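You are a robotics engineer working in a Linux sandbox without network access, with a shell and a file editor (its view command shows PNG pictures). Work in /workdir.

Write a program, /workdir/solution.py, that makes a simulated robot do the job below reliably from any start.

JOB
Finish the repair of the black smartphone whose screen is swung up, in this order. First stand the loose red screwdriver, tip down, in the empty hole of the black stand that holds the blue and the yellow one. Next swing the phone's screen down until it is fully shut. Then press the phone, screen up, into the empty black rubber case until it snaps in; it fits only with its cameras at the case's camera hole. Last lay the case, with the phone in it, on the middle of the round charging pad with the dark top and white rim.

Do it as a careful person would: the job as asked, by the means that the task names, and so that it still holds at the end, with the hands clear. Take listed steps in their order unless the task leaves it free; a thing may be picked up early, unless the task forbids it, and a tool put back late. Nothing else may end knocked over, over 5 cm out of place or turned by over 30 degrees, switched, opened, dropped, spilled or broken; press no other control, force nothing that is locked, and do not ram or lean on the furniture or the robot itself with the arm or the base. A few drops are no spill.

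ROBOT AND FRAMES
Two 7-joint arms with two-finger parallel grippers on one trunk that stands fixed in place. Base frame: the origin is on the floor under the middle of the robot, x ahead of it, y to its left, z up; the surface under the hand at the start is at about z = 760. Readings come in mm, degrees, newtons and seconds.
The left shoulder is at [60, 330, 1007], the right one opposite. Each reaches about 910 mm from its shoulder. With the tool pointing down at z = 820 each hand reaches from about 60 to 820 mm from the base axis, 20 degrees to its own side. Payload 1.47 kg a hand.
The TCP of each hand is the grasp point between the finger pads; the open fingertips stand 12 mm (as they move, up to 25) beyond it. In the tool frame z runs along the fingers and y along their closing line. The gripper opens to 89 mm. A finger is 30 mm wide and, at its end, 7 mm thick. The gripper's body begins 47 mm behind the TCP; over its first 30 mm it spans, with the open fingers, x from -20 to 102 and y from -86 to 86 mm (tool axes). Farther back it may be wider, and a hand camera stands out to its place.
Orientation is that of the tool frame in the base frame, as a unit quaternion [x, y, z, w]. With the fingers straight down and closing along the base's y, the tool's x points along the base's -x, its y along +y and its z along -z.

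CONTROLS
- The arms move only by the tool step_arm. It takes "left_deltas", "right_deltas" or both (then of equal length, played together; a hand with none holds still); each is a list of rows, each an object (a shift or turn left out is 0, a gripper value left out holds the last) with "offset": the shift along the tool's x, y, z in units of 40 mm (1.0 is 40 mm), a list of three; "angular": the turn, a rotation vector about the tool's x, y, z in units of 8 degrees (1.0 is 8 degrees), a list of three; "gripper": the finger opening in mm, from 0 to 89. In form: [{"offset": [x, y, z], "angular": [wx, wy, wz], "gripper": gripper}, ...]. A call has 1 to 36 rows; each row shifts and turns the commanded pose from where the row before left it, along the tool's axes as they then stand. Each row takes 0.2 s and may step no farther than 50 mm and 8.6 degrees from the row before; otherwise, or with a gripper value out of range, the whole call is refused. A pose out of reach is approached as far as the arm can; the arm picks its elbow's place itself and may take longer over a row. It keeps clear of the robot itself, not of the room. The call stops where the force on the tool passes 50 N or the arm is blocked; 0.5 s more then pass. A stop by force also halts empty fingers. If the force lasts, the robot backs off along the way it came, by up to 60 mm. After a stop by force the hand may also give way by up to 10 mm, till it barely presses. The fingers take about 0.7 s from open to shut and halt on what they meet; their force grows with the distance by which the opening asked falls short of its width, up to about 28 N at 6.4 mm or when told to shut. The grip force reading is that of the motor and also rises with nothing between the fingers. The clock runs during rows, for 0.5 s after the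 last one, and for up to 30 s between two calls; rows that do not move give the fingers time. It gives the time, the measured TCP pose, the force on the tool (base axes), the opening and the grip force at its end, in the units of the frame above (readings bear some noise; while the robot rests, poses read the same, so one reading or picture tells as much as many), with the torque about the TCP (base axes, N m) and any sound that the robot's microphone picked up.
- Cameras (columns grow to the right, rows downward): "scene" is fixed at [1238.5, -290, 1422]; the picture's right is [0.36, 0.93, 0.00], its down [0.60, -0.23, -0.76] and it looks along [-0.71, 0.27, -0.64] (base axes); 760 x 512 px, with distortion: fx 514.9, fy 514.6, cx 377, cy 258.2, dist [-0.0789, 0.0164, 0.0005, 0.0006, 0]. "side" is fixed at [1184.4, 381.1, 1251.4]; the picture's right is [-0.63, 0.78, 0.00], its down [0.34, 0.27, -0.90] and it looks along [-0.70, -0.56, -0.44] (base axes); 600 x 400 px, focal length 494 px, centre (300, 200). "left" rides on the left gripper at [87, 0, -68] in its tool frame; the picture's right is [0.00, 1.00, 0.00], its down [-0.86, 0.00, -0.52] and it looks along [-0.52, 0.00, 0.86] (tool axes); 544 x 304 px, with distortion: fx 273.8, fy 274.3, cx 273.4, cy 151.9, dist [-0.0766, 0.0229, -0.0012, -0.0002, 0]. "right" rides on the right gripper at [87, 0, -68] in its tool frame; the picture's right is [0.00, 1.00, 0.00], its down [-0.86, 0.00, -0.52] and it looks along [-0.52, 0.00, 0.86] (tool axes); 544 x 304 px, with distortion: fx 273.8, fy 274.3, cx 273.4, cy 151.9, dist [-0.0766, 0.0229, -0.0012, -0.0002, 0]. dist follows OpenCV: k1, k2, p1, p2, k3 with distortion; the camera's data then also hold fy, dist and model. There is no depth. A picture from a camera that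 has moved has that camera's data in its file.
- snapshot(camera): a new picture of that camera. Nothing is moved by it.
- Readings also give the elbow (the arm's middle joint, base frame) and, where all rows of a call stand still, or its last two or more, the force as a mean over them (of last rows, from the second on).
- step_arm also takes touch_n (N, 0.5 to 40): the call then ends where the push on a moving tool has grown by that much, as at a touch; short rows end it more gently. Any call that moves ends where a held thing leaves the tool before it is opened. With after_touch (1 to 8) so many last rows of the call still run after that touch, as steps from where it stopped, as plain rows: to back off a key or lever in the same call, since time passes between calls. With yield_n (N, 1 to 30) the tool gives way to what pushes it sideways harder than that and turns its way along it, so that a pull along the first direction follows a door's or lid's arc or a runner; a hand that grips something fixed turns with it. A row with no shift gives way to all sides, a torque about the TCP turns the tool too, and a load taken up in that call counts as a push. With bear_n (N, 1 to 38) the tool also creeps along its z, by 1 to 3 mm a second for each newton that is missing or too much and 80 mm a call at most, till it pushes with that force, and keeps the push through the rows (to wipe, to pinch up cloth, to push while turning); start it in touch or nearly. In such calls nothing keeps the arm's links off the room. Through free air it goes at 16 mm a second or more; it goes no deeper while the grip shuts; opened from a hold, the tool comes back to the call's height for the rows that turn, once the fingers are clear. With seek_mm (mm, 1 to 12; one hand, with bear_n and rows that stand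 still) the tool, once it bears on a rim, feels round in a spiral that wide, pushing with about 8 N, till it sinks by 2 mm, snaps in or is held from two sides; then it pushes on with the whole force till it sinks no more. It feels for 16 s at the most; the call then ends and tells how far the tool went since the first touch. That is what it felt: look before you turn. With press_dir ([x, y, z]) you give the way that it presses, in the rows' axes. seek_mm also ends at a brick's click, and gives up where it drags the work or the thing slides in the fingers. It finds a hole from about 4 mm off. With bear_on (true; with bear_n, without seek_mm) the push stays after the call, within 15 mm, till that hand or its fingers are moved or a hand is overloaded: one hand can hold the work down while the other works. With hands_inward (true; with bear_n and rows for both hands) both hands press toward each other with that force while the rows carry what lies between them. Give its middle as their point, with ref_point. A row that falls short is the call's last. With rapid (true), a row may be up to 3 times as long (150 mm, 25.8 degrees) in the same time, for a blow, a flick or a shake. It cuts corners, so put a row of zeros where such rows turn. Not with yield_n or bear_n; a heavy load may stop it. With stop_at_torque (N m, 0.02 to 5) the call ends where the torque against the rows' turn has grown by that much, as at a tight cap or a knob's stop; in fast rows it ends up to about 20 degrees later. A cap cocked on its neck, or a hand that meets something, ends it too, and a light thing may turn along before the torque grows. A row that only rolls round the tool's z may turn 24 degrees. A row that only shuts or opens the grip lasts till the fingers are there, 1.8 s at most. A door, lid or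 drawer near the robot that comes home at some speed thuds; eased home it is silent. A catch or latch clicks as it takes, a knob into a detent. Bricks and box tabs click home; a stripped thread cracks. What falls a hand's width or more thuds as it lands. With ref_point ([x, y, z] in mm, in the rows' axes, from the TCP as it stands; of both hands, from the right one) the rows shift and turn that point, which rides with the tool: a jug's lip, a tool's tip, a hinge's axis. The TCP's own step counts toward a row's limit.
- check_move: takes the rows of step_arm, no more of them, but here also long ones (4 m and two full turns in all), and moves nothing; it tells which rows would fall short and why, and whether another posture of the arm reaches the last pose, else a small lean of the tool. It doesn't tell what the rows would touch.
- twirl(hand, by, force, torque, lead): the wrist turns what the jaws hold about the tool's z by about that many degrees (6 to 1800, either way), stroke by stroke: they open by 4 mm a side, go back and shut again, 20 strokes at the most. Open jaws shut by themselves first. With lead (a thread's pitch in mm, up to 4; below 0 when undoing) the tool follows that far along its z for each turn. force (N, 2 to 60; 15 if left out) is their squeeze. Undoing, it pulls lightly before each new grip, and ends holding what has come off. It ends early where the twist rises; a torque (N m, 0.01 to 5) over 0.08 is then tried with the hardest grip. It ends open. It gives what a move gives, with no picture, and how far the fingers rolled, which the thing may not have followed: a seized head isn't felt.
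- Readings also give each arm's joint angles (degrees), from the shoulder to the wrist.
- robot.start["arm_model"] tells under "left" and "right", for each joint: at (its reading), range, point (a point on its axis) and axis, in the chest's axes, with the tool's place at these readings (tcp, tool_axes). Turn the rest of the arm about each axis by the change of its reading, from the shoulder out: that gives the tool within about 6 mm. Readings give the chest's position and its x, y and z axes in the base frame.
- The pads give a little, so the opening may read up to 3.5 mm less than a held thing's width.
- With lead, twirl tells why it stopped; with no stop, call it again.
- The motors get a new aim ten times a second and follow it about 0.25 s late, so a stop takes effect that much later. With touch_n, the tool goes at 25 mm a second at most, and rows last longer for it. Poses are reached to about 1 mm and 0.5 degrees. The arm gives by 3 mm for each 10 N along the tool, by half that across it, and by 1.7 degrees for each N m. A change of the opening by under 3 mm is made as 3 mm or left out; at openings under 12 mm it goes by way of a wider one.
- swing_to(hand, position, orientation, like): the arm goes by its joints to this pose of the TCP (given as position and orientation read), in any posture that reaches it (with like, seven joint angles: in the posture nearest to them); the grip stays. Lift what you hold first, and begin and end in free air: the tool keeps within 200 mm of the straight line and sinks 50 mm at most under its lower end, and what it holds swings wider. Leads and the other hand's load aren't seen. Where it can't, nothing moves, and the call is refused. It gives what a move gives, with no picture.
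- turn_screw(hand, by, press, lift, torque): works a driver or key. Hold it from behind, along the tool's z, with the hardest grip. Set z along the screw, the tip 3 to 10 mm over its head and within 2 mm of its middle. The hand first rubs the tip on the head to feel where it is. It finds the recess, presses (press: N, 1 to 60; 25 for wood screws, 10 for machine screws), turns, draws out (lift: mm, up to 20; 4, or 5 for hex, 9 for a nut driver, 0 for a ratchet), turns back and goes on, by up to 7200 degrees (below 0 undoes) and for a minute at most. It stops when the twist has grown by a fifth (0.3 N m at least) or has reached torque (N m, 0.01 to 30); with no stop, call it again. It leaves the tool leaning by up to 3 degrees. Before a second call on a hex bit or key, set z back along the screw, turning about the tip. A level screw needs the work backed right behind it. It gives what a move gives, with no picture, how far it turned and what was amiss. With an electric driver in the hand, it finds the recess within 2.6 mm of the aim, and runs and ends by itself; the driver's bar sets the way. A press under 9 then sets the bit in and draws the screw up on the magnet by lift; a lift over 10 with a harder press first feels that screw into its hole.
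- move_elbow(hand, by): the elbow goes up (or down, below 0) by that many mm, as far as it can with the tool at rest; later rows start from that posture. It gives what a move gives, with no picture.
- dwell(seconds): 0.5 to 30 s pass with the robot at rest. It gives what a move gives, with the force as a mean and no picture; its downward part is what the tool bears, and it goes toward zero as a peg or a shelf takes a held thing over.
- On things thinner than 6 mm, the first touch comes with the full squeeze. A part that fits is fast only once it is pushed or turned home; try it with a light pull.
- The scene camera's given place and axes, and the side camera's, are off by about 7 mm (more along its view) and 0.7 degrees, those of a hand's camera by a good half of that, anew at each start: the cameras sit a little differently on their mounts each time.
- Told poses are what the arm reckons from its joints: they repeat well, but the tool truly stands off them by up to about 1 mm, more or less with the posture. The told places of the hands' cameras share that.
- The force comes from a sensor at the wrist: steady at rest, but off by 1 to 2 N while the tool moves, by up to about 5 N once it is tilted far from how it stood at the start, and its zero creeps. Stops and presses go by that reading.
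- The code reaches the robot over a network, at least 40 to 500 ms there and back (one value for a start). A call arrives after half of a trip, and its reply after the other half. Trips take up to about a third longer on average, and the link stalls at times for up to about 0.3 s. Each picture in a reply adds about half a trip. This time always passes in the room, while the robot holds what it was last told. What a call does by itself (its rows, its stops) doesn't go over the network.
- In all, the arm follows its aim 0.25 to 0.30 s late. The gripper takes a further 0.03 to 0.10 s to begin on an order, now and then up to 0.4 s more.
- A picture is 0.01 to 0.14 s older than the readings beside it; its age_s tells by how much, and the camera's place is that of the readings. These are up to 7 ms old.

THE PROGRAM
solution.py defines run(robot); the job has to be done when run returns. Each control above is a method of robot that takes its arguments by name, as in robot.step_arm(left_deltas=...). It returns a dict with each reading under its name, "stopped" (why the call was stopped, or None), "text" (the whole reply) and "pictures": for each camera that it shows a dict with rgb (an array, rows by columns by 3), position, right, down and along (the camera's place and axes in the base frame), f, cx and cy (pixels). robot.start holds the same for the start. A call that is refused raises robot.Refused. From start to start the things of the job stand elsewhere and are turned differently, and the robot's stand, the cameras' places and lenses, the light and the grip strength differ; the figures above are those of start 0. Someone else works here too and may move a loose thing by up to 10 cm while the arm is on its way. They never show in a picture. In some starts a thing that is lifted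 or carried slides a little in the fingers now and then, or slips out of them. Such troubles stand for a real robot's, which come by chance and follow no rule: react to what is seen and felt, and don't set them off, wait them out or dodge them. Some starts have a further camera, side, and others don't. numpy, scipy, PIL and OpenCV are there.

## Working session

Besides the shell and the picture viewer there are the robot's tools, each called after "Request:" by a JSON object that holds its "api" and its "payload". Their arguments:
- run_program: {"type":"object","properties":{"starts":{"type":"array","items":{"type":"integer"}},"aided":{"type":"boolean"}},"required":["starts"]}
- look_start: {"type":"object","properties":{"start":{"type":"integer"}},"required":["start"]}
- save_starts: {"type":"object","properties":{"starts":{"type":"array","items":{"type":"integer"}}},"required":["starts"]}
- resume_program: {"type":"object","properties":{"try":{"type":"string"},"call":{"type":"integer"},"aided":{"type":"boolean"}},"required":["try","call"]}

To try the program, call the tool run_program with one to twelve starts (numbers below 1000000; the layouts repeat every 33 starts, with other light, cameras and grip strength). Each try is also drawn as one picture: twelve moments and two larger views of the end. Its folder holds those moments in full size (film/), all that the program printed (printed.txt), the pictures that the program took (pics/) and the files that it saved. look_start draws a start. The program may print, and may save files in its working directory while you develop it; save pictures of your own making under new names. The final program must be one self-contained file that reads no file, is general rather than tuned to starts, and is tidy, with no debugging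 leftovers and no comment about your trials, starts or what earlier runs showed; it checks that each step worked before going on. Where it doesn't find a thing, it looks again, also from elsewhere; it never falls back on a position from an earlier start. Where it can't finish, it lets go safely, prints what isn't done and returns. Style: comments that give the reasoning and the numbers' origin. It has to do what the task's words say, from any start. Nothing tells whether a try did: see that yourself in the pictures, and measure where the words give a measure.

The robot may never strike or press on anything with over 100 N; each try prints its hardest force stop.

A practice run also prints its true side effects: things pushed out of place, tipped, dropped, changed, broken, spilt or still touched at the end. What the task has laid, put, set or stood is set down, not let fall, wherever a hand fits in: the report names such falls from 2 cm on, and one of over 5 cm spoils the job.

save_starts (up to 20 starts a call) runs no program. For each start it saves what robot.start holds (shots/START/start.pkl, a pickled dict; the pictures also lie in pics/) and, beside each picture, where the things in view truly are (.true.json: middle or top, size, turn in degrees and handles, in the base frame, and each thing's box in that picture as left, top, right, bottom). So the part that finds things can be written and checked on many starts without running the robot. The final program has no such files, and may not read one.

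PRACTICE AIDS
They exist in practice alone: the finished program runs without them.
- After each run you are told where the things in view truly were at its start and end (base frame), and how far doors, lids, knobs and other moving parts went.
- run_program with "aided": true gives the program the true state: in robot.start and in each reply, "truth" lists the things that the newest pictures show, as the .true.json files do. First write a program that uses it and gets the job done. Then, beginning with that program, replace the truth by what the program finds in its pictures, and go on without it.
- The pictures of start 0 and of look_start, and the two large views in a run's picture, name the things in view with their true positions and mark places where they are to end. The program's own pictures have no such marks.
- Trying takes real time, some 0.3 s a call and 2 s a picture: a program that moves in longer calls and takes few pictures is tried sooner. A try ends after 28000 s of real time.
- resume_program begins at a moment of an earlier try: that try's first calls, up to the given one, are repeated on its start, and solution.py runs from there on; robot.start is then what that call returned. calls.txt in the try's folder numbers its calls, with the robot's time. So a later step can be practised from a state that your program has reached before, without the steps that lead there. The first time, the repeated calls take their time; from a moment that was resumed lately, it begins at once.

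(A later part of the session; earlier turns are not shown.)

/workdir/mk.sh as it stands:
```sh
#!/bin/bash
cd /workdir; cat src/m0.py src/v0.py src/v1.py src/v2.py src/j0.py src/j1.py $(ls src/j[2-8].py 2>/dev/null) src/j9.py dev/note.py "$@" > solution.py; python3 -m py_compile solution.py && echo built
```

```bash
cd /workdir && cat src/j2.py src/j9.py dev/note.py; cat lg.sh lg2.sh t.sh
```

```text
HAND_OUTLINE = [Box(-22, 22, -88, 88, 10), Box(-40, 112, -42, 42, 20)]
ABOVE_RIM = TABLE + 10.3 + fingertip(SHUT_PHONE.width)

def flat_hold(model, flip, along):
    return Pose([along, 0, fingertip(model.width) + 2.3], tool(flip))

def level(pose, height=TABLE):
    return Pose(pose.p, turn(UP, pose.yaw)).at_height(height)

def room_by_stand(bench, thing, hold):
    rods = (thing * hold).local(bench.rods)
    return min([(box.distance(rods) - np.repeat([12, 4], 3)).min() for box in HAND_OUTLINE]
               + [CASE_BOX.distance(thing.local(bench.rods[:3])).min() - 12])

def flat_routes(bench, thing, hold, height, goals):
    start, goal = level(thing, max(height, thing.p[2] + 15)), goals[0]
    outward = unit(np.cross(goal.p - start.p + [1e-3, 0, 0], UP))
    outward *= np.sign(outward @ (start.p - bench.rods[1]))
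    half = wrap(goal.yaw - start.yaw) / 2
    for swing in (half, half - np.sign(half) * 180):
        routes = []
        for bow in (0, 40, 80, 120):
            route = [start, Pose((start.p + goal.p) / 2 + bow * outward, turn(UP, start.yaw + swing)), *goals]
            rooms = np.array([room_by_stand(bench, pose, hold) for pose in path(start, route[1:], [0] * len(route), 20, 12)])
            tight = np.maximum(15 - rooms, 0)
            routes.append((tight.max() ** 2 / 40 + tight.mean() / 4 + bow / 80 + abs(swing) / 90, route))
        cost, route = min(routes, key=lambda entry: entry[0])
        yield cost, route, [pose * hold for pose in (thing + 70 * UP, thing, *route)]

def feel_pose(hand, model, thing, hold):
    hand.set_opening(0)
    points = []
    for x, y in ((30, 0), (-30, 16), (-30, -16)):
        spot = thing * Pose([x, y, model.thickness + fingertip(0)], hold.R)
        hand.go(spot + 16 * UP)
        if not hand.touch(spot + -14 * UP, 2.5, step=1.5):
            raise Trouble(f"the {model.name} can't be felt where it was seen")
        points.append(hand.pose.point([0, 0, fingertip(0)]))
    hand.go(spot + 30 * UP)
    hand.set_opening(89)
    normal = unit(np.cross(points[1] - points[0], points[2] - points[0]))
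    rise = ((points[0] - thing.p) @ normal - model.thickness - 0.5) / normal[2]
    felt = Pose(thing.p + rise * UP, Rotation.from_rotvec(np.cross(thing.R[:, 2], normal)).as_matrix() @ thing.R)
    note('felt', model, felt, 'tilt', felt.tilt, 'seen', thing.p[2], thing.tilt)
    return level(felt) if felt.p[2] < TABLE + 2 else felt

def pick_flat(bench, hand, model, hold, case=None):
    hidden = case and case.point(CASED_PHONE.hull)
    hand.set_opening(89)
    thing = bench.close_in(hand, model, lambda pose: pose * hold + 70 * UP, hidden)
    if bench.attempt or thing.tilt > 0.5 or abs(thing.p[2] - TABLE) > 1:
        bench.poses[model] = feel_pose(hand, model, thing, hold)
    hand.go(bench.poses[model] * hold + 20 * UP)
    thing = bench.close_in(hand, model, lambda pose: pose * hold + 20 * UP, hidden)
    on_case = case and CASE_BOX.distance(case.local(thing.p)) < 0
    for along in (hold.p[0], -30, -52):
        grip = (thing * Pose([along, *hold.p[1:]], hold.R)).at_least(ABOVE_RIM if on_case else 0)
        hand.go(grip + 20 * UP)
        hand.touch(grip, 4, step=3)
        if hand.pose.p[2] < grip.p[2] + 3.5:
            across = hand.pose.R[:, 1]
            return hand.grasp(model, thing + across * (across @ (hand.pose.p - thing.p)))
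        hand.go(grip + 20 * UP)
    raise Trouble(f"the fingers met something beside the {model.name}")

def watch_phone(hand, case, reaches, least):
    before, view = hand.pose * hand.grip_pose, hand.look(past_load=False).without(case.point(CASED_PHONE.hull))
    pose, support = fit(SHUT_PHONE, [view], before, np.array([20, 1, 0.02, 0.02, 0.02, 1, 0.5]), reaches)
    note('watch', hand.load, pose, round(support, 2), before.local(pose.p))
    if support < 0.35:
        raise Trouble("the phone has shifted in the fingers")
    if apart(pose.point([73, 0, 0]), before.point([73, 0, 0])) > least:
        hand.grip_pose = hand.pose.inverse() * pose

def lower_into_case(bench, phone, case):
    options = []
    for flip in (0, 180):
        hold = flat_hold(SHUT_PHONE, flip, -8)
        peeks = []
        for side in (-1, 1):
            spots = [Pose(case.point(hold.R @ [14, side * y, -30]), case.R) for y in (36, 28, 20, 12)]
            peeks.append(next((spot for spot in spots if room_by_stand(bench, spot, hold) > 3), spots[-1]))
        peeks.sort(key=lambda pose: apart(pose.p, phone.p))
        options += [(cost, (hold, route), poses) for cost, route, poses in flat_routes(bench, phone, hold, TABLE + 30, [*peeks, case + 8 * UP])]
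    hand, (hold, (start, via, *peeks, _)) = bench.choose(options)
    pick_flat(bench, hand, SHUT_PHONE, hold, case)
    if phone.p[2] < TABLE + 2:
        watch_phone(hand, case, (4, 2, 1.5, 1.5), 0)
    hand.go(hand.placing(start), step=10)
    for way in ([via], [case + 25 * UP]):
        hand.go(*map(hand.placing, [*way, peeks[0]]), step=30, angle=7)
        views = [hand.look()]
        hand.go(hand.placing(peeks[1]), step=20)
        views.append(hand.look())
        seen, support = fit(CASED_PHONE, views, case, reaches=(6, 4, 2, 1.5, 1.5))
        note('peek', CASE, seen, round(support, 2), case.local(seen.p), wrap(seen.yaw - case.yaw))
        if support < 0.7:
            raise Trouble("the case is not where it was")
        case = bench.poses[CASE] = level(seen)
        watch_phone(hand, case, (10, 6, 3, 1.5, 1.5), 3)
        hand.go(hand.placing(case + 14 * UP), step=10)
        hand.settle(hand.placing(case + 14 * UP))
        hand.touch(hand.placing(case + 4 * UP), 2.5, step=1.5)
        note('rise', SHUT_PHONE, hand.pose * hand.grip_pose, (hand.pose * hand.grip_pose).p - case.p)
        if (hand.pose * hand.grip_pose).p[2] < TABLE + 9:
            break
    hand.release()
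    bench.poses[SHUT_PHONE] = case
    hand.go(hand.pose + 35 * UP, step=20)
    return hand, hold

def feel_screen(hand, case, hold, along):
    spot = case * Pose([along, 0, fingertip(20)], hold.R)
    hand.go(spot + 26 * UP)
    hand.touch(spot + 5 * UP, step=1.5)
    note('top', SHUT_PHONE, case, along, hand.pose.p[2] - spot.p[2], hand.sounds)
    return hand.pose.p[2] - spot.p[2]

def nudge_phone(bench, hand, hold):
    case = bench.poses[CASE]
    ends = [feel_screen(hand, case, hold, along) for along in (40, -40)]
    hand.rise(hand.pose.p[2] + 30)
    if min(ends) < 6.5:
        raise Trouble("the phone lies askew on the case")
    if hand.heard("snap"):
        return
    high_end = np.sign(ends[0] - ends[1]) * (np.ptp(ends) > 2.5)
    end_hold = Pose([58 * high_end, *hold.p[1:]], hold.R)
    grip = (case * (end_hold if room_by_stand(bench, case, end_hold) > 5 else hold)).at_least(ABOVE_RIM)
    hand.set_opening(89)
    hand.go(grip + 25 * UP)
    hand.touch(grip, 4, step=3)
    hand.set_opening(SHUT_PHONE.width - 3)
    note('nudge', None, None, ends, hand.opening)
    if high_end:
        lifted = grip + 2 * UP
        hand.go(lifted, lifted + -6 * high_end * case.R[:, 0], step=2)
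    hand.set_opening(89)
    hand.rise(hand.pose.p[2] + 35)

def press_home(bench, hand, hold):
    case = bench.poses[CASE]
    for _ in range(4):
        hand.set_opening(20)
        height = feel_screen(hand, case, hold, 0)
        if height < 6.5:
            return False
        if (height < 13 or hand.heard("snap")) and hand.press_until("snap"):
            return True
        nudge_phone(bench, hand, hold)
    raise Trouble("the phone doesn't snap in")

def case_phone(bench):
    case, phone = bench.poses.get(CASE), bench.poses[SHUT_PHONE]
    if case and apart(case.p, phone.p) < 120:
        phone = bench.inspect(SHUT_PHONE, phone, case.point(CASED_PHONE.hull))
        views = [view.without(phone and phone.point(SHUT_PHONE.hull)) for view in bench.close_views]
        seen, support = fit(CASED_PHONE, views, case, reaches=(10, 6, 3, 1.5))
        note('refit', CASE, seen, support)
        case = bench.poses[CASE] = seen if support > 0.6 else case
    else:
        case = bench.find(CASE)
        phone = bench.find(SHUT_PHONE, case.point(CASED_PHONE.hull))
    if phone and apart(phone.p, case.p) > 8:
        hand, hold = lower_into_case(bench, phone, case)
    else:
        holds = [flat_hold(SHUT_PHONE, flip, -8) for flip in (0, 180)]
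        hand, hold = bench.choose([(-min(room_by_stand(bench, case, hold), 15), hold, [case * hold + 70 * UP, case * hold]) for hold in holds])
    if not press_home(bench, hand, hold):
        hand.rise(CRUISE)
        bench.find(SHUT_PHONE, bench.poses[CASE].point(CASED_PHONE.hull))
        raise Trouble("the case is still empty")
    bench.poses[CASED_PHONE] = bench.poses[CASE]


def study_pad(bench):
    pad = bench.find(PAD)
    views, top = bench.close_views, pad.p + 10 * UP
    hand = bench.hands_near(top)[0]
    for yaw in (125, 0, -125):
        view = hand.look_at(top, bearing(top - hand.shoulder) + yaw, 0)
        views += [view] if view else []
    bench.poses[PAD] = fit(PAD, views, pad)[0]
    top = bench.poses[PAD].p + 10 * UP
    untidy = clutter(views, top)
    bench.ways = ways_onto_pad(np.r_[trace_cord(views, top), trace_blocks(views, top)] - top, untidy - top)
    bench.untidy = untidy[np.linalg.norm(untidy - top, axis=1) > 165]

def on_pad(pad, yaw, along, across, height=10):
    return Pose(pad.p + turn(UP, yaw) @ [along, across, height], turn(UP, yaw))

def slide_home(bench, hand, home):
    if apart((hand.pose * hand.grip_pose).p, home.p) > 3:
        height = max((hand.pose * hand.grip_pose).p[2], home.p[2]) + 1.5
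        hand.go(hand.placing(level(hand.pose * hand.grip_pose, height)), step=5, angle=2)
        met = hand.touch(hand.placing(home.at_height(height)), 4, step=4)
        note('slid', CASED_PHONE, hand.pose * hand.grip_pose, met, (hand.pose * hand.grip_pose).p - home.p, hand.read('force'))
        hand.touch(hand.pose.at_height(hand.placing(home).p[2] - 1), 2.5, step=1)
    bench.poses[CASED_PHONE] = level(hand.pose * hand.grip_pose, home.p[2])
    hand.release()
    hand.go(hand.pose + 60 * UP, step=15)

def carry_to_pad(bench, case):
    pad, options = bench.poses[PAD], []
    for way, flip in itertools.product(bench.ways, (0, 180)):
        hold = flat_hold(CASED_PHONE, flip, way.grip)
        entry, home = on_pad(pad, way.yaw, -way.back, way.off + way.aside), on_pad(pad, way.yaw, 0, way.off)
        peeks = [on_pad(pad, way.yaw, -25 * hold.R[0, 0] - way.grip, y, way.height) for y in (-80, 80)]
        peek = max(peeks, key=lambda pose: min(room_by_stand(bench, pose, hold), 20) * 20 - apart(pose.p, case.p))
        low = [(CASE_BOX, peek), (CASE_BOX, entry), *((box, entry * hold) for box in HAND_OUTLINE)]
        risk = np.sum(np.min([box.distance(pose.local(bench.untidy)) for box, pose in low], axis=0) < 15) / 6
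        options += [(way.cost + risk + cost, (way, hold, route), poses)
                    for cost, route, poses in flat_routes(bench, case, hold, TABLE + 42, [peek, entry.at_height(peek.p[2]), entry, home])]
    hand, (way, hold, (start, via, peek, above, entry, home)) = bench.choose(options)
    note('way', None, None, [round(float(x), 1) for x in way], round(hold.yaw), hand.name, [start, via, peek, above, home], hold)
    bench.way = way, hold
    pick_flat(bench, hand, CASED_PHONE, hold)
    hand.go(hand.placing(start), step=10)
    hand.go(hand.placing(via), hand.placing(peek), step=30, angle=7)
    held, view = hand.pose * hand.grip_pose, hand.look(past_load=False)
    seen, support = fit(PAD, [view.without(held.point(CASED_PHONE.hull))], pad)
    note('peek', PAD, seen, support, seen.p - pad.p)
    if support < 0.4 or apart(seen.p, pad.p) > 5:
        bench.ways = None
        raise Trouble("the pad is not where it was")
    held, support = fit(CASED_PHONE, [view], held, np.array([20, 1, 3, 0.02, 6, 1, 0.3]), (10, 6, 3, 1.5, 1.5))
    note('droop', CASED_PHONE, held, held.tilt, support)
    if support > 0.8 and held.tilt > 2.3:
        hand.grip_pose = hand.pose.inverse() * held
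    hand.go(hand.placing(above), step=25)
    met = hand.touch(hand.placing(entry + -0.5 * UP), 2.5, step=3)
    note('down', CASED_PHONE, hand.pose * hand.grip_pose, met, (hand.pose * hand.grip_pose).p - entry.p, hand.read('force'))
    slide_home(bench, hand, home)

def shift_on_pad(bench, case):
    way, hold = bench.way
    home = on_pad(bench.poses[PAD], way.yaw, 0, way.off)
    hand, _ = bench.choose([(0, None, [case * hold + 70 * UP, case * hold, home * hold])])
    pick_flat(bench, hand, CASED_PHONE, hold)
    slide_home(bench, hand, home)

def lies_on_middle(bench, case, within):
    views = [view.without(case.point(CASED_PHONE.hull)) for view in bench.close_views]
    starts = case.point(grid((0, 0), (24, 8), 8.0, 0)).reshape(-1, 3)
    pad, support = max((fit(PAD_RIM, views, Pose(start, np.eye(3)).at_height(TABLE), reaches=(6, 3, 1.5, 1.5)) for start in starts),
                       key=lambda entry: entry[1])
    if support > 0.7:
        bench.poses[PAD] = pad
    charging = max(green(view.colours(case.point(grid((0, 0), 22, 1.0, 10)))[0]).sum() for view in views)
    note('laid', CASED_PHONE, case, case.tilt, 'green', charging)
    note('pad', PAD, pad, support, case.local(pad.p))
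    return charging > 60 and apart(case.p, bench.poses[PAD].p) < within and case.tilt < 5

def lay_on_pad(bench):
    if not bench.ways:
        study_pad(bench)
    case, within = bench.find(CASED_PHONE), 14
    if not (bench.way and CASE_BOX.distance(case.local(bench.poses[PAD].p)) < 36 and bench.attempt != 3):
        carry_to_pad(bench, case)
    elif lies_on_middle(bench, case, within):
        return
    else:
        shift_on_pad(bench, case)
        within = 18
    if not lies_on_middle(bench, bench.find(CASED_PHONE), within):
        raise Trouble("the case isn't flat on the middle of the pad")

def let_go(bench):
    for hand in bench.hands:
        if hand.holds:
            try:
                hand.put_back()
            except Trouble:
                if hand.holds:
                    hand.move([hand.pose.at_height(TABLE + 10)], step=3, touch_n=3)
        if hand.load:
            bench.poses[hand.load] = level(hand.pose * hand.grip_pose)
            hand.release()
        hand.rise(CRUISE)


STEPS = [("stand the red screwdriver in its hole", stand_driver), ("shut the phone's screen", shut_screen),
         ("press the phone into its case", case_phone), ("lay the case on the charging pad", lay_on_pad)]

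def run(robot):
    bench = Bench(robot)
    for number, (name, step) in enumerate(STEPS):
        for bench.attempt in range(10):
            try:
                step(bench)
                break
            except (Trouble, robot.Refused) as trouble:
                print(f"Trying to {name}: {trouble}.")
                let_go(bench)
        else:
            print("Not done: " + "; ".join(name for name, _ in STEPS[number:]) + ".")
            break
    for hand in bench.hands:
        hand.park()

import builtins, pickle, time
np.set_printoptions(precision=1, suppress=True, linewidth=200)
_log=open('log.txt','w'); _T={}; _S={'t':0,'n':0}
def log(*a): builtins.print('t%.0f #%d'%(_S['t'],_S['n']),*a,file=_log,flush=True)
def print(*a): builtins.print(*a); log('!!',*a)
_NAMES={'case':('black phone case',180),'phone in its case':('black phone case',180),'open phone':('black smartphone',180),'shut phone':('black smartphone',180),'red screwdriver':('red precision screwdriver',-90),'driver stand':('black driver stand',90),'charging pad':('charging pad',0)}
def note(tag,model,pose,*a):
    s=''
    if tag=='way':
        *a,route,hold=a; t=_T.get('black driver stand')
        if t:
            R=turn(UP,t['yaw']+135); b=np.array(t['centre'],float)+R@[367,50,0]; L=path(route[0],route[1:],[0]*9,10,5)
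            a+=['bottle',min(CASE_BOX.distance(p.local(b)) for p in L)-25,min(box.distance((p*hold).local(b)) for p in L for box in HAND_OUTLINE)-25]
    if model is not None:
        n,dy=_NAMES[model.name]; t=_T.get(n); s='%s %s yaw %.1f'%(model.name,pose.p,pose.yaw)
        if t:
            c=np.array(t.get('centre',t.get('top')),float); mid=pose.point([0,0,6 if model is DRIVER else 3])
            s+=' ERR %s %.1f tilt %s/%.0f'%(mid-c,(pose.yaw-t['yaw']-dy+model.turns/2)%model.turns-model.turns/2,t.get('tilt'),np.degrees(np.arcsin(np.clip(pose.R[2,0],-1,1))))
    log(tag,s,*[round(x,2) if isinstance(x,float) else x for x in a])
class _Spy:
    def __init__(s,robot): s.r=robot; s.start=robot.start; s.Refused=robot.Refused; s.see(robot.start)
    def see(s,r):
        _S['t']=r.get('t',_S['t'])
        for t in r.get('truth') or []: _T[t['name']]=t
    def __getattr__(s,n):
        def f(**k):
            _S['n']+=1
            try: r=getattr(s.r,n)(**k)
            except s.r.Refused as e: log('   refused',n,k.get('hand'),np.array(k.get('position',0)),str(e)[:90]); raise
            s.see(r)
            if n=='snapshot': _S['pic']=r['pictures'][k['camera']]
            if n=='check_move' and any('short' in x for x in r): log('   short',list(k)[0],r['text'][:110].replace('\n',' '))
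            if r.get('stopped') and 'as much as was asked' not in r['stopped']: log('   STOP',r['stopped'][:100])
            if r.get('heard'): log('   heard',r['heard'])
            if n in('swing_to','step_arm'):
                h=k.get('hand') or ('left' if 'left_deltas' in k else 'right'); q=np.array(r[h+'_joint angles'])
                if abs(q[2])>45 or abs(q[4])>70 or q[5]<10 or abs(q[6])>170: log('   posture',n,h,np.array(r[h+'_position']),q.round())
            return r
        return f
_views=[]
_look=Hand.look
def _mylook(self,past_load=True):
    v=_look(self,past_load); _views.append(dict(pic=_S['pic'],n=_S['n'],hand=self.name,p=self.pose.p,R=self.pose.R,w=self.opening,cam=(self.camera.p,self.camera.R),load=self.load and self.load.name,grip=self.load and (self.grip_pose.p,self.grip_pose.R),truth={k:_T[k] for k,_ in _NAMES.values() if k in _T},q=self.read('joint angles')))
    return v
Hand.look=_mylook
_run=run
def run(robot):
    t=time.time()
    try: _run(_Spy(robot))
    finally:
        pickle.dump(_views,open('views.pkl','wb')); log('end, real %.0f s'%(time.time()-t))
#!/bin/bash
# condensed log of runs
for r in "$@"; do echo "== $r"; grep -v -E "guess|refused|posture|sockets|close_in|heard|recognise|screen touch" runs/$r/log.txt | sed -E 's/  +/ /g; s/\[ /[/g; s/ \]/]/g; s/(watch|peek|rise|seek|top|pressed|inserted|down|slid|laid|pad) [a-z ]+ \[[^]]*\] yaw [-0-9.]+/\1/' | cut -c1-150 | head -${N:-40}; done
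#!/bin/bash
# log from the first match of $2 on
sed -n "/$2/,\$p" runs/$1/log.txt | grep -v -E "guess|posture|sockets|heard|screen touch" | sed -E 's/  +/ /g; s/\[ /[/g; s/ \]/]/g; s/ (shut phone|phone in its case|red screwdriver) \[/ [/' | cut -c1-${W:-140} | head -${N:-40}
#!/bin/bash
cd /workdir; (cat src/m0.py src/v0.py src/v1.py src/v2.py src/j0.py src/j1.py $(ls src/j[2-8].py 2>/dev/null) dev/ld2.py; cat) > /tmp/t$$.py; python3 /tmp/t$$.py
```

```bash
cd /workdir && ./mk.sh
```

```text
built
```

Request:
{"api": "run_program", "payload": {"starts": [79,86,87,90,95,96], "aided": true}}

```text
start 79: the program ran to its end; ended at 413 s after 186 calls; force stops 0; side effects: none; picture: runs/042_start79/film.png
truly, at the start (base frame, mm): red precision screwdriver middle [608.0, 240.0, 766.0], turned -135.0 degrees; front driver stand hole top [440.0, -143.0, 764.0], turned -135.0 degrees; phone screen middle [565.0, 87.0, 804.0], turned to 95.0 degrees (shut 0.0, open 115.0); black phone case middle [368.0, -30.0, 765.0], turned -49.0 degrees; charging pad top [638.0, -185.0, 770.0], turned 40.0 degrees; blue precision screwdriver middle [463.0, -163.0, 819.0], turned -135.0 degrees; yellow precision screwdriver middle [483.0, -182.0, 819.0], turned -135.0 degrees; black phone battery middle [535.0, 122.0, 763.0], turned -143.0 degrees; black smartphone middle [542.0, 118.0, 763.0], turned -143.0 degrees; screen connector middle [560.0, 108.0, 764.0], turned to 0.0 degrees (shut 0.0, open 45.0); battery connector middle [543.0, 94.0, 764.0], turned to 0.0 degrees (shut 0.0, open 45.0); black driver stand middle [460.0, -163.0, 781.0], turned -135.0 degrees; case side button middle [378.0, 17.0, 765.0], slid to -0.0 (shut 0.0, open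 1.0); black speaker module middle [525.0, -51.0, 772.0], turned 163.0 degrees; red phone battery middle [521.0, -49.0, 768.0], turned -139.0 degrees; opened phone middle [528.0, -57.0, 767.0], turned -139.0 degrees
truly, at the end (base frame, mm): red precision screwdriver middle [440.0, -140.0, 819.0], turned 0.0 degrees; front driver stand hole top [440.0, -143.0, 764.0], turned -135.0 degrees; phone screen middle [633.0, -184.0, 779.0], turned to -0.0 degrees (shut 0.0, open 115.0); black phone case middle [633.0, -184.0, 775.0], turned 78.0 degrees; charging pad top [643.0, -183.0, 770.0], turned 28.0 degrees; yellow precision screwdriver middle [483.0, -182.0, 819.0], turned -135.0 degrees; blue precision screwdriver middle [463.0, -163.0, 819.0], turned -135.0 degrees; black driver stand middle [460.0, -163.0, 781.0], turned -135.0 degrees; wireless charging pad plug middle [636.0, -311.0, 772.0], turned -135.0 degrees
truly, parts that move: phone screen turns from 0 (shut) to 115 (open) degrees: 95 at the start, -0 to 95 on the way, -0 at the end; screen connector turns from 0 (shut) to 45 (open) degrees: 0 at the start, 0 to 0 on the way, 0 at the end; battery connector turns from 0 (shut) to 45 (open) degrees: 0 at the start, 0 to 0 on the way, 0 at the end; case side button slides from 0 (shut) to 1 (open) mm: -0 at the start, -0 to -0 on the way, -0 at the end; right mouse button slides from 0 (shut) to 1 (open) mm: -0 at the start, -0 to -0 on the way, -0 at the end; phone power key slides from 0 (shut) to 1 (open) mm: -0 at the start, -0 to -0 on the way, -0 at the end; alcohol pump dish slides from 0 (shut) to 6 (open) mm: -0 at the start, -0 to -0 on the way, -0 at the end; fifth organiser lid turns from 0 (shut) to 120 (open) degrees: -0 at the start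, -0 to -0 on the way, -0 at the end

start 86: the program ran to its end; ended at 364 s after 176 calls; force stops 0; side effects: none; picture: runs/042_start86/film.png
truly, at the start (base frame, mm): red precision screwdriver middle [643.0, 205.0, 766.0], turned -135.0 degrees; front driver stand hole top [475.0, -178.0, 764.0], turned -135.0 degrees; phone screen middle [600.0, 52.0, 804.0], turned to 95.0 degrees (shut 0.0, open 115.0); black phone case middle [443.0, 1.0, 765.0], turned 129.0 degrees; charging pad top [674.0, -219.0, 770.0], turned 33.0 degrees; blue precision screwdriver middle [498.0, -198.0, 819.0], turned -135.0 degrees; yellow precision screwdriver middle [518.0, -218.0, 819.0], turned -135.0 degrees; black driver stand middle [495.0, -198.0, 781.0], turned -135.0 degrees; case side button middle [431.0, -45.0, 765.0], slid to -0.0 (shut 0.0, open 1.0); black speaker module middle [560.0, -87.0, 772.0], turned 163.0 degrees; red phone battery middle [557.0, -84.0, 768.0], turned -139.0 degrees; opened phone middle [564.0, -92.0, 767.0], turned -139.0 degrees; grey loudspeaker middle [579.0, -155.0, 763.0], turned -135.0 degrees; flat screen pouch middle [564.0, -91.0, 762.0], turned -134.0 degrees; clear zip bag middle [601.0, -160.0, 766.0], its own corners [[557.0, -104.0, 774.0], [530.0, -173.0, 770.0], [645.0, -217.0, 761.0], [672.0, -148.0, 761.0]], 100% lying open; black sub board middle [614.0, -133.0, 762.0], turned -135.0 degrees
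truly, at the end (base frame, mm): red precision screwdriver middle [476.0, -182.0, 819.0], turned -1.0 degrees; front driver stand hole top [475.0, -178.0, 764.0], turned -135.0 degrees; phone screen middle [668.0, -216.0, 779.0], turned to -0.0 degrees (shut 0.0, open 115.0); black phone case middle [668.0, -216.0, 775.0], turned 73.0 degrees; charging pad top [674.0, -219.0, 770.0], turned 31.0 degrees; yellow precision screwdriver middle [518.0, -218.0, 819.0], turned -135.0 degrees; blue precision screwdriver middle [498.0, -198.0, 819.0], turned -135.0 degrees; black driver stand middle [495.0, -198.0, 781.0], turned -135.0 degrees
truly, parts that move: phone screen turns from 0 (shut) to 115 (open) degrees: 95 at the start, -0 to 95 on the way, -0 at the end; case side button slides from 0 (shut) to 1 (open) mm: -0 at the start, -0 to -0 on the way, -0 at the end; battery connector turns from 0 (shut) to 45 (open) degrees: 0 at the start, 0 to 0 on the way, 0 at the end; screen connector turns from 0 (shut) to 45 (open) degrees: 0 at the start, 0 to 0 on the way, 0 at the end; right mouse button slides from 0 (shut) to 1 (open) mm: -0 at the start, -0 to -0 on the way, -0 at the end; phone power key slides from 0 (shut) to 1 (open) mm: -0 at the start, -0 to -0 on the way, -0 at the end; alcohol pump dish slides from 0 (shut) to 6 (open) mm: -0 at the start, -0 to -0 on the way, -0 at the end; fifth organiser lid turns from 0 (shut) to 120 (open) degrees: -0 at the start, -0 to -0 on the way, -0 at the end

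start 87: the program ran to its end; ended at 410 s after 202 calls; force stops 0; side effects: none; picture: runs/042_start87/film.png
truly, at the start (base frame, mm): red precision screwdriver middle [573.0, 205.0, 766.0], turned -135.0 degrees; front driver stand hole top [404.0, -178.0, 764.0], turned -135.0 degrees; phone screen middle [530.0, 52.0, 804.0], turned to 95.0 degrees (shut 0.0, open 115.0); black phone case middle [314.0, -41.0, 765.0], turned 56.0 degrees; charging pad top [603.0, -219.0, 770.0], turned 35.0 degrees; blue precision screwdriver middle [428.0, -198.0, 819.0], turned -135.0 degrees; yellow precision screwdriver middle [447.0, -218.0, 819.0], turned -135.0 degrees; black driver stand middle [424.0, -198.0, 781.0], turned -135.0 degrees; black speaker module middle [490.0, -87.0, 772.0], turned 163.0 degrees; grey loudspeaker middle [509.0, -155.0, 763.0], turned -135.0 degrees; red phone battery middle [486.0, -84.0, 768.0], turned -139.0 degrees; opened phone middle [493.0, -92.0, 767.0], turned -139.0 degrees; clear zip bag middle [531.0, -162.0, 766.0], its own corners [[484.0, -108.0, 774.0], [461.0, -178.0, 769.0], [575.0, -217.0, 760.0], [601.0, -148.0, 762.0]], 100% lying open; flat screen pouch middle [494.0, -91.0, 762.0], turned -134.0 degrees; black sub board middle [544.0, -133.0, 762.0], turned -135.0 degrees; grey earpiece flex middle [561.0, -150.0, 762.0], turned -135.0 degrees
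truly, at the end (base frame, mm): red precision screwdriver middle [409.0, -179.0, 819.0], turned 71.0 degrees; front driver stand hole top [405.0, -178.0, 764.0], turned -135.0 degrees; phone screen middle [595.0, -217.0, 779.0], turned to -0.0 degrees (shut 0.0, open 115.0); black phone case middle [595.0, -217.0, 775.0], turned 72.0 degrees; charging pad top [605.0, -218.0, 770.0], turned 31.0 degrees; yellow precision screwdriver middle [447.0, -218.0, 819.0], turned -135.0 degrees; blue precision screwdriver middle [428.0, -198.0, 819.0], turned -135.0 degrees; black driver stand middle [424.0, -198.0, 781.0], turned -135.0 degrees; wireless charging pad plug middle [601.0, -346.0, 772.0], turned -135.0 degrees; salmon soldering mat middle [546.0, 620.0, 761.0], turned -135.0 degrees; phone power key middle [553.0, -233.0, 775.0], slid to -0.0 (shut 0.0, open 1.0); blue repaired board middle [608.0, 594.0, 764.0], turned -123.0 degrees
truly, parts that move: phone screen turns from 0 (shut) to 115 (open) degrees: 95 at the start, -0 to 95 on the way, -0 at the end; screen connector turns from 0 (shut) to 45 (open) degrees: 0 at the start, 0 to 0 on the way, 0 at the end; battery connector turns from 0 (shut) to 45 (open) degrees: 0 at the start, 0 to 0 on the way, 0 at the end; right mouse button slides from 0 (shut) to 1 (open) mm: -0 at the start, -0 to -0 on the way, -0 at the end; case side button slides from 0 (shut) to 1 (open) mm: -0 at the start, -0 to -0 on the way, -0 at the end; phone power key slides from 0 (shut) to 1 (open) mm: -0 at the start, -0 to -0 on the way, -0 at the end; alcohol pump dish slides from 0 (shut) to 6 (open) mm: -0 at the start, -0 to -0 on the way, -0 at the end; fifth organiser lid turns from 0 (shut) to 120 (open) degrees: -0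 at the start, -0 to -0 on the way, -0 at the end
Trying to press the phone into its case: the shut phone slipped out of the fingers.

start 90: the program ran to its end; ended at 358 s after 169 calls; force stops 0; side effects: none; picture: runs/042_start90/film.png
truly, at the start (base frame, mm): red precision screwdriver middle [608.0, 241.0, 766.0], turned -135.0 degrees; front driver stand hole top [440.0, -143.0, 764.0], turned -135.0 degrees; phone screen middle [565.0, 88.0, 804.0], turned to 95.0 degrees (shut 0.0, open 115.0); black phone case middle [371.0, 3.0, 765.0], turned -29.0 degrees; charging pad top [639.0, -183.0, 770.0], turned 30.0 degrees; blue precision screwdriver middle [463.0, -163.0, 819.0], turned -135.0 degrees; black phone battery middle [535.0, 122.0, 763.0], turned -143.0 degrees; yellow precision screwdriver middle [483.0, -182.0, 819.0], turned -135.0 degrees; black smartphone middle [542.0, 118.0, 763.0], turned -143.0 degrees; battery connector middle [543.0, 94.0, 764.0], turned to 0.0 degrees (shut 0.0, open 45.0); case side button middle [365.0, 50.0, 765.0], slid to -0.0 (shut 0.0, open 1.0); screen connector middle [560.0, 108.0, 764.0], turned to 0.0 degrees (shut 0.0, open 45.0); black driver stand middle [460.0, -163.0, 781.0], turned -135.0 degrees; red phone battery middle [521.0, -49.0, 768.0], turned -139.0 degrees; black speaker module middle [525.0, -51.0, 772.0], turned 163.0 degrees; flat screen pouch middle [529.0, -56.0, 762.0], turned -134.0 degrees
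truly, at the end (base frame, mm): red precision screwdriver middle [439.0, -141.0, 819.0], turned -1.0 degrees; front driver stand hole top [440.0, -143.0, 764.0], turned -135.0 degrees; phone screen middle [634.0, -182.0, 779.0], turned to -0.0 degrees (shut 0.0, open 115.0); black phone case middle [634.0, -182.0, 775.0], turned 67.0 degrees; charging pad top [639.0, -183.0, 770.0], turned 28.0 degrees; yellow precision screwdriver middle [483.0, -182.0, 819.0], turned -135.0 degrees; blue precision screwdriver middle [463.0, -163.0, 819.0], turned -135.0 degrees; black driver stand middle [460.0, -163.0, 781.0], turned -135.0 degrees; wireless charging pad plug middle [636.0, -311.0, 772.0], turned -135.0 degrees
truly, parts that move: phone screen turns from 0 (shut) to 115 (open) degrees: 95 at the start, -0 to 95 on the way, -0 at the end; battery connector turns from 0 (shut) to 45 (open) degrees: 0 at the start, 0 to 0 on the way, 0 at the end; case side button slides from 0 (shut) to 1 (open) mm: -0 at the start, -0 to -0 on the way, -0 at the end; screen connector turns from 0 (shut) to 45 (open) degrees: 0 at the start, 0 to 0 on the way, 0 at the end; right mouse button slides from 0 (shut) to 1 (open) mm: -0 at the start, -0 to -0 on the way, -0 at the end; phone power key slides from 0 (shut) to 1 (open) mm: -0 at the start, -0 to -0 on the way, -0 at the end; alcohol pump dish slides from 0 (shut) to 6 (open) mm: -0 at the start, -0 to -0 on the way, -0 at the end; fifth organiser lid turns from 0 (shut) to 120 (open) degrees: -0 at the start, -0 to -0 on the way, -0 at the end
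Trying to press the phone into its case: the shut phone slipped out of the fingers.

start 95: the program ran to its end; ended at 364 s after 174 calls; force stops 0; side effects: none; picture: runs/042_start95/film.png
truly, at the start (base frame, mm): red precision screwdriver middle [608.0, 241.0, 766.0], turned -135.0 degrees; front driver stand hole top [440.0, -143.0, 764.0], turned -135.0 degrees; phone screen middle [565.0, 88.0, 804.0], turned to 95.0 degrees (shut 0.0, open 115.0); black phone case middle [365.0, -23.0, 765.0], turned -65.0 degrees; charging pad top [639.0, -184.0, 770.0], turned 36.0 degrees; blue precision screwdriver middle [463.0, -163.0, 819.0], turned -135.0 degrees; yellow precision screwdriver middle [483.0, -182.0, 819.0], turned -135.0 degrees; black driver stand middle [460.0, -163.0, 781.0], turned -135.0 degrees; black speaker module middle [525.0, -51.0, 772.0], turned 163.0 degrees; red phone battery middle [521.0, -49.0, 768.0], turned -139.0 degrees; opened phone middle [528.0, -56.0, 767.0], turned -139.0 degrees; grey loudspeaker middle [544.0, -120.0, 763.0], turned -135.0 degrees; flat screen pouch middle [529.0, -56.0, 762.0], turned -134.0 degrees; clear zip bag middle [566.0, -126.0, 766.0], its own corners [[521.0, -71.0, 775.0], [495.0, -140.0, 770.0], [610.0, -182.0, 761.0], [624.0, -118.0, 774.0]], 100% lying open; black sub board middle [579.0, -98.0, 762.0], turned -135.0 degrees; case side button middle [388.0, 19.0, 765.0], slid to -0.0 (shut 0.0, open 1.0)
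truly, at the end (base frame, mm): red precision screwdriver middle [439.0, -147.0, 819.0], turned -1.0 degrees; front driver stand hole top [440.0, -143.0, 764.0], turned -135.0 degrees; phone screen middle [632.0, -181.0, 779.0], turned to -0.0 degrees (shut 0.0, open 115.0); black phone case middle [632.0, -181.0, 775.0], turned 72.0 degrees; charging pad top [641.0, -183.0, 770.0], turned 31.0 degrees; yellow precision screwdriver middle [483.0, -182.0, 819.0], turned -135.0 degrees; blue precision screwdriver middle [463.0, -163.0, 819.0], turned -135.0 degrees; black driver stand middle [460.0, -163.0, 781.0], turned -135.0 degrees; wireless charging pad plug middle [636.0, -311.0, 772.0], turned -135.0 degrees
truly, parts that move: phone screen turns from 0 (shut) to 115 (open) degrees: 95 at the start, -0 to 95 on the way, -0 at the end; case side button slides from 0 (shut) to 1 (open) mm: -0 at the start, -0 to -0 on the way, -0 at the end; battery connector turns from 0 (shut) to 45 (open) degrees: 0 at the start, 0 to 0 on the way, 0 at the end; screen connector turns from 0 (shut) to 45 (open) degrees: 0 at the start, 0 to 0 on the way, 0 at the end; right mouse button slides from 0 (shut) to 1 (open) mm: -0 at the start, -0 to -0 on the way, -0 at the end; phone power key slides from 0 (shut) to 1 (open) mm: -0 at the start, -0 to -0 on the way, -0 at the end; alcohol pump dish slides from 0 (shut) to 6 (open) mm: -0 at the start, -0 to -0 on the way, -0 at the end; fifth organiser lid turns from 0 (shut) to 120 (open) degrees: -0 at the start, -0 to -0 on the way, -0 at the end

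start 96: the program ran to its end; ended at 649 s after 303 calls; force stops 0; side effects: none; picture: runs/042_start96/film.png
truly, at the start (base frame, mm): red precision screwdriver middle [573.0, 205.0, 766.0], turned -135.0 degrees; front driver stand hole top [404.0, -178.0, 764.0], turned -135.0 degrees; phone screen middle [530.0, 52.0, 804.0], turned to 95.0 degrees (shut 0.0, open 115.0); black phone case middle [355.0, -30.0, 765.0], turned 31.0 degrees; charging pad top [603.0, -219.0, 770.0], turned 35.0 degrees; blue precision screwdriver middle [428.0, -198.0, 819.0], turned -135.0 degrees; yellow precision screwdriver middle [447.0, -218.0, 819.0], turned -135.0 degrees; black driver stand middle [424.0, -198.0, 781.0], turned -135.0 degrees; grey loudspeaker middle [509.0, -155.0, 763.0], turned -135.0 degrees; clear zip bag middle [530.0, -162.0, 766.0], its own corners [[484.0, -107.0, 774.0], [461.0, -177.0, 769.0], [575.0, -217.0, 761.0], [592.0, -152.0, 774.0]], 100% lying open; black speaker module middle [490.0, -87.0, 772.0], turned 163.0 degrees; opened phone middle [493.0, -92.0, 767.0], turned -139.0 degrees; red phone battery middle [486.0, -84.0, 768.0], turned -139.0 degrees; flat screen pouch middle [494.0, -91.0, 762.0], turned -134.0 degrees; black sub board middle [544.0, -133.0, 762.0], turned -135.0 degrees; grey earpiece flex middle [561.0, -150.0, 762.0], turned -135.0 degrees
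truly, at the end (base frame, mm): red precision screwdriver middle [401.0, -178.0, 819.0], turned 99.0 degrees; front driver stand hole top [404.0, -178.0, 764.0], turned -135.0 degrees; phone screen middle [600.0, -216.0, 779.0], turned to -0.0 degrees (shut 0.0, open 115.0); black phone case middle [600.0, -216.0, 775.0], turned 72.0 degrees; charging pad top [611.0, -217.0, 770.0], turned 23.0 degrees; yellow precision screwdriver middle [447.0, -218.0, 819.0], turned -135.0 degrees; blue precision screwdriver middle [428.0, -198.0, 819.0], turned -135.0 degrees; black driver stand middle [424.0, -198.0, 781.0], turned -135.0 degrees; wireless charging pad plug middle [601.0, -346.0, 772.0], turned -135.0 degrees
truly, parts that move: phone screen turns from 0 (shut) to 115 (open) degrees: 95 at the start, -0 to 95 on the way, -0 at the end; screen connector turns from 0 (shut) to 45 (open) degrees: 0 at the start, 0 to 0 on the way, 0 at the end; battery connector turns from 0 (shut) to 45 (open) degrees: 0 at the start, 0 to 0 on the way, 0 at the end; right mouse button slides from 0 (shut) to 1 (open) mm: -0 at the start, -0 to -0 on the way, -0 at the end; case side button slides from 0 (shut) to 1 (open) mm: -0 at the start, -0 to -0 on the way, -0 at the end; alcohol pump dish slides from 0 (shut) to 6 (open) mm: -0 at the start, -0 to -0 on the way, -0 at the end; fifth organiser lid turns from 0 (shut) to 120 (open) degrees: -0 at the start, -0 to -0 on the way, -0 at the end; phone power key slides from 0 (shut) to 1 (open) mm: -0 at the start, -0 to -0 on the way, -0 at the end
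Trying to stand the red screwdriver in its hole: the red screwdriver is not where it was.
Trying to stand the red screwdriver in its hole: the red screwdriver slipped out of the fingers.
Trying to stand the red screwdriver in its hole: the red screwdriver slipped out of the fingers.
Trying to stand the red screwdriver in its hole: the fingers shut to 0 mm, not on the red screwdriver.
```

```bash
cd /workdir; for s in 79 86 87 90 95 96; do W=170 N=14 ./lg2.sh 042_start$s " way "; echo; done
```

```text
t368 #163 way [26.1, 258.0, -51.0, -6.0, 30.0, -30.0, 42.0] 0 right bottle 119.5 73.69
t369 #165 close_in [367.7 -29.4 760.] yaw 131.5 ERR [-0.3 -0.4 -2.] -0.5 tilt 0/0 1.0
t371 #167 close_in [368.1 -29.3 760.] yaw 131.4 ERR [0.1 -0.3 -2.] -0.6 tilt 0/0 0.93
t386 #173 peek charging pad [635.3 -184.7 760.] yaw 0.0 ERR [-2.7 0.3 -7.] 0.0 tilt None/-0 0.85 [-2.4 0.3 -0.]
t386 #173 droop [554.6 -193.3 799.5] yaw -101.6 ERR [-0.5 0.7 -4.5] 0.4 tilt 0/-1 0.99 0.78
t391 #175 down [608.8 -148.3 771.5] yaw -102.2 ERR [-0.2 0.7 -2.5] -0.2 tilt 0/0 True [-0. -0.2 1.5] [0. 0. -0.7]
t395 #177 slid [631.7 -183.8 772.9] yaw -102.3 ERR [-0.3 0.2 -2.1] -0.3 tilt 0/0 False [-0.2 -0.1 2.9] [-0.4 0.5 -2.2]
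t407 #185 recognise [633.2 -183.5 770.] yaw -101.8 ERR [0.2 0.5 -2.] 0.2 tilt 1/-0 2 0.8 0.94
t407 #185 laid [633.2 -183.5 770.] yaw -101.8 ERR [0.2 0.5 -2.] 0.2 tilt 1/-0 0.0 green 260.84857
t407 #185 pad charging pad [644.5 -182.9 760.] yaw 0.0 ERR [1.5 0.1 -7.] 0.0 tilt None/-0 0.82 [-2.9 11. -10.]
t413 #186 end, real 584 s

t325 #153 way [19.3, 252.0, -39.0, -9.0, 0.0, -30.0, 42.0] 0 right bottle 115.7 80.43
t326 #155 close_in [443.1 0. 760.] yaw -50.8 ERR [-0.9 -1. -2.] 0.2 tilt 0/0 0.95
t327 #157 close_in [442.9 0. 760.] yaw -50.8 ERR [-1.1 -1. -2.] 0.2 tilt 0/0 1.0
t338 #163 peek charging pad [671.8 -219.2 760.] yaw -0.0 ERR [-2.2 -0.2 -7.] -0.0 tilt None/-0 1.0 [-2.1 -0.1 -0.]
t338 #163 droop [593.9 -208.1 800.5] yaw -108.1 ERR [-1.1 -0.1 -3.5] -0.1 tilt 0/0 0.14 0.85
t343 #165 down [636.6 -207.4 770.5] yaw -108.1 ERR [-1.4 0.6 -2.5] -0.1 tilt 0/0 False [-0.2 -0.4 0.5] [-0.2 0.4 -2.5]
t346 #167 slid [666. -215.9 771.7] yaw -107.5 ERR [-1. 0.1 -2.3] -0.5 tilt 0/-0 False [0.7 0.5 1.7] [-0.4 0.4 -2.9]
t357 #175 recognise [667.1 -216.1 770.] yaw -107.4 ERR [-0.9 -0.1 -2.] -0.4 tilt 1/0 2 0.84 0.94
t357 #175 laid [667.1 -216.1 770.] yaw -107.4 ERR [-0.9 -0.1 -2.] -0.4 tilt 1/0 0.0 green 265.81076
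t357 #175 pad charging pad [675.2 -219.9 760.] yaw 0.0 ERR [1.2 -0.9 -7.] 0.0 tilt None/-0 0.8 [1.2 8.8 -10.]
t364 #176 end, real 547 s

t357 #166 way [22.4, 252.0, -51.0, -9.0, 0.0, -30.0, 42.0] 180 right bottle 89.03 33.49
t358 #168 close_in [313.1 -43.7 755.2] yaw -124.3 ERR [-1.8 -2.6 -6.8] -0.3 tilt 0/1 0.87
t358 #170 close_in [313. -43.7 755.2] yaw -124.3 ERR [-1.9 -2.7 -6.8] -0.3 tilt 0/1 0.88
t373 #179 felt [313. -43.7 760.1] yaw -124.3 ERR [-2. -2.7 -1.9] -0.3 tilt 0/0 tilt 0.36 seen 755.19 1.0
t374 #181 close_in [315.3 -40.8 760.] yaw -124.1 ERR [0.3 0.2 -2.] -0.1 tilt 0/0 0.97
t375 #183 close_in [315.3 -40.9 760.] yaw -124.0 ERR [0.3 0.1 -2.] -0.0 tilt 0/0 0.95
t386 #189 peek charging pad [604.8 -218.6 760.] yaw -0.0 ERR [1.8 0.4 -7.] -0.0 tilt None/0 0.95 [1.1 0.3 -0.]
t386 #189 droop [656.4 -317.4 799.2] yaw -108.0 ERR [0.3 -0.4 -3.8] 0.0 tilt 0/-1 1.24 0.96
t391 #191 down [567.8 -206.8 770.2] yaw -107.9 ERR [0.8 1.2 -1.8] 0.1 tilt 0/0 True [1.2 -0. 0.2] [0.3 0.9 -0.6]
t394 #193 slid [595.6 -215.9 772.2] yaw -108.1 ERR [0.6 1.1 -1.8] -0.1 tilt 0/-0 False [0.4 0.1 2.2] [-1. 0.5 -2.4]
t405 #201 recognise [596. -216.8 770.] yaw -107.9 ERR [1. 0.2 -2.] 0.1 tilt 1/0 2 0.82 0.93
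t405 #201 laid [596. -216.8 770.] yaw -107.9 ERR [1. 0.2 -2.] 0.1 tilt 1/0 0.0 green 260.4135
t405 #201 pad charging pad [606.7 -218.7 760.] yaw 0.0 ERR [1.7 -0.7 -7.] 0.0 tilt None/-0 0.8 [-1.5 10.8 -10.]
t410 #202 end, real 613 s

t317 #145 way [14.9, 246.0, -51.0, -6.0, 0.0, -30.0, 42.0] 0 right bottle 71.39 38.51
t318 #147 close_in [370.8 5. 760.] yaw 151.0 ERR [-0.2 -0. -2.] -0.0 tilt 0/0 0.94
t319 #149 close_in [371.3 5. 760.] yaw 151.0 ERR [0.3 0. -2.] 0.0 tilt 0/0 0.99
t334 #156 peek charging pad [639.2 -183.8 760.] yaw 0.0 ERR [0.2 -0.8 -7.] 0.0 tilt None/-0 0.96 [0.3 -0.6 -0.]
t334 #156 droop [701.7 -239.9 798.] yaw -114.5 ERR [0.6 0.9 -3.] -0.5 tilt 3/-3 3.18 0.93
t338 #158 down [606.5 -167.6 774.] yaw -114.2 ERR [0.5 1.4 1.] -0.2 tilt 1/-0 True [0.5 1. 4.] [0.6 -0.2 -1.6]
t341 #160 slid [633.9 -180.8 774.9] yaw -113.9 ERR [-0.1 1.2 0.9] -0.9 tilt 1/0 False [0.5 -0. 4.9] [0.7 -0.1 -2.]
t352 #168 recognise [634.3 -181.9 770.] yaw -113.4 ERR [0.3 0.1 -2.] -0.4 tilt 1/0 2 0.85 0.9
t352 #168 laid [634.3 -181.9 770.] yaw -113.4 ERR [0.3 0.1 -2.] -0.4 tilt 1/0 0.0 green 277.78708
t352 #168 pad charging pad [640.5 -184.5 760.] yaw 0.0 ERR [1.5 -1.5 -7.] 0.0 tilt None/-0 0.72 [-0.1 6.7 -10.]
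t358 #169 end, real 536 s

t322 #151 way [23.0, 252.0, -51.0, -9.0, 0.0, -30.0, 42.0] 0 right bottle 115.48 72.83
t323 #153 close_in [364.3 -21.3 760.] yaw 114.8 ERR [0.3 0.7 -2.] -0.2 tilt 0/0 0.97
t325 #155 close_in [364.3 -20.4 760.] yaw 114.8 ERR [0.3 1.6 -2.] -0.2 tilt 0/0 0.99
t338 #161 peek charging pad [634.3 -183.4 760.] yaw -0.0 ERR [-4.7 0.6 -7.] -0.0 tilt None/0 1.0 [-4.8 0.7 -0.]
t338 #161 droop [555.4 -182.3 797.6] yaw -107.3 ERR [-1.6 0.6 -4.4] -0.3 tilt 2/-2 1.84 0.92
t343 #163 down [602.7 -172.5 771.5] yaw -107.9 ERR [-1.3 -0.5 -0.5] -0.9 tilt 1/1 True [0.7 -0.5 1.5] [-0.5 -0.2 -1.1]
t346 #165 slid [629.9 -180.9 773.2] yaw -108.4 ERR [-2.1 0.1 -0.8] -0.4 tilt 2/-0 False [-0.7 0.4 3.2] [-1.1 -0.4 -1.3]
t357 #173 recognise [632.2 -180.9 770.] yaw -107.7 ERR [0.2 0.1 -2.] 0.3 tilt 1/0 2 0.82 0.95
t357 #173 laid [632.2 -180.9 770.] yaw -107.7 ERR [0.2 0.1 -2.] 0.3 tilt 1/0 0.0 green 278.76395
t357 #173 pad charging pad [642.5 -183.8 760.] yaw 0.0 ERR [1.5 -0.8 -7.] 0.0 tilt None/-0 0.85 [-0.4 10.6 -10.]
t364 #174 end, real 548 s

t589 #266 way [23.2, 252.0, -51.0, -6.0, 30.0, -30.0, 42.0] 0 right bottle 112.69 70.33
t590 #268 close_in [357.9 -27.6 755.3] yaw -149.9 ERR [3. 2.4 -6.7] 0.1 tilt 0/1 0.95
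t591 #270 close_in [358. -27.9 755.3] yaw -149.9 ERR [3. 2.1 -6.7] 0.1 tilt 0/1 0.96
t605 #279 felt [358. -27.9 760.2] yaw -149.9 ERR [3. 2.1 -1.8] 0.1 tilt 0/0 tilt 0.01 seen 755.26 1.39
t606 #281 close_in [355.4 -28.9 760.] yaw -150.0 ERR [0.4 1.1 -2.] 0.0 tilt 0/-0 1.0
t607 #283 close_in [355.7 -29. 760.] yaw -150.0 ERR [0.7 1. -2.] 0.0 tilt 0/0 1.0
t624 #290 peek charging pad [601.6 -218.8 760.] yaw 0.0 ERR [-1.4 0.2 -7.] 0.0 tilt None/-0 0.93 [-1.5 0.2 0.]
t624 #290 droop [518.6 -219.5 799.6] yaw -107.7 ERR [-1.5 -0.7 -2.4] 0.3 tilt 2/-3 2.76 0.88
t628 #292 down [577.6 -179. 772.2] yaw -108.1 ERR [-0.4 -1. -2.8] -0.1 tilt 1/0 True [-0.5 0.3 2.2] [0.8 -0.4 -1.2]
t632 #294 slid [597.7 -216.7 773.4] yaw -108.1 ERR [-1.3 -0.7 -2.6] -0.1 tilt 1/-0 False [0.3 0.5 3.4] [0.1 0.5 -2.1]
t644 #302 recognise [599.7 -216.1 770.] yaw -107.7 ERR [-0.3 -0.1 -2.] 0.3 tilt 1/0 2 0.8 0.94
t644 #302 laid [599.7 -216.1 770.] yaw -107.7 ERR [-0.3 -0.1 -2.] 0.3 tilt 1/0 0.0 green 279.37933
t644 #302 pad charging pad [611.4 -218.6 760.] yaw -0.0 ERR [0.4 -1.6 -7.] -0.0 tilt None/-0 0.86 [-1.2 11.9 -10.]
t649 #303 end, real 991 s
```

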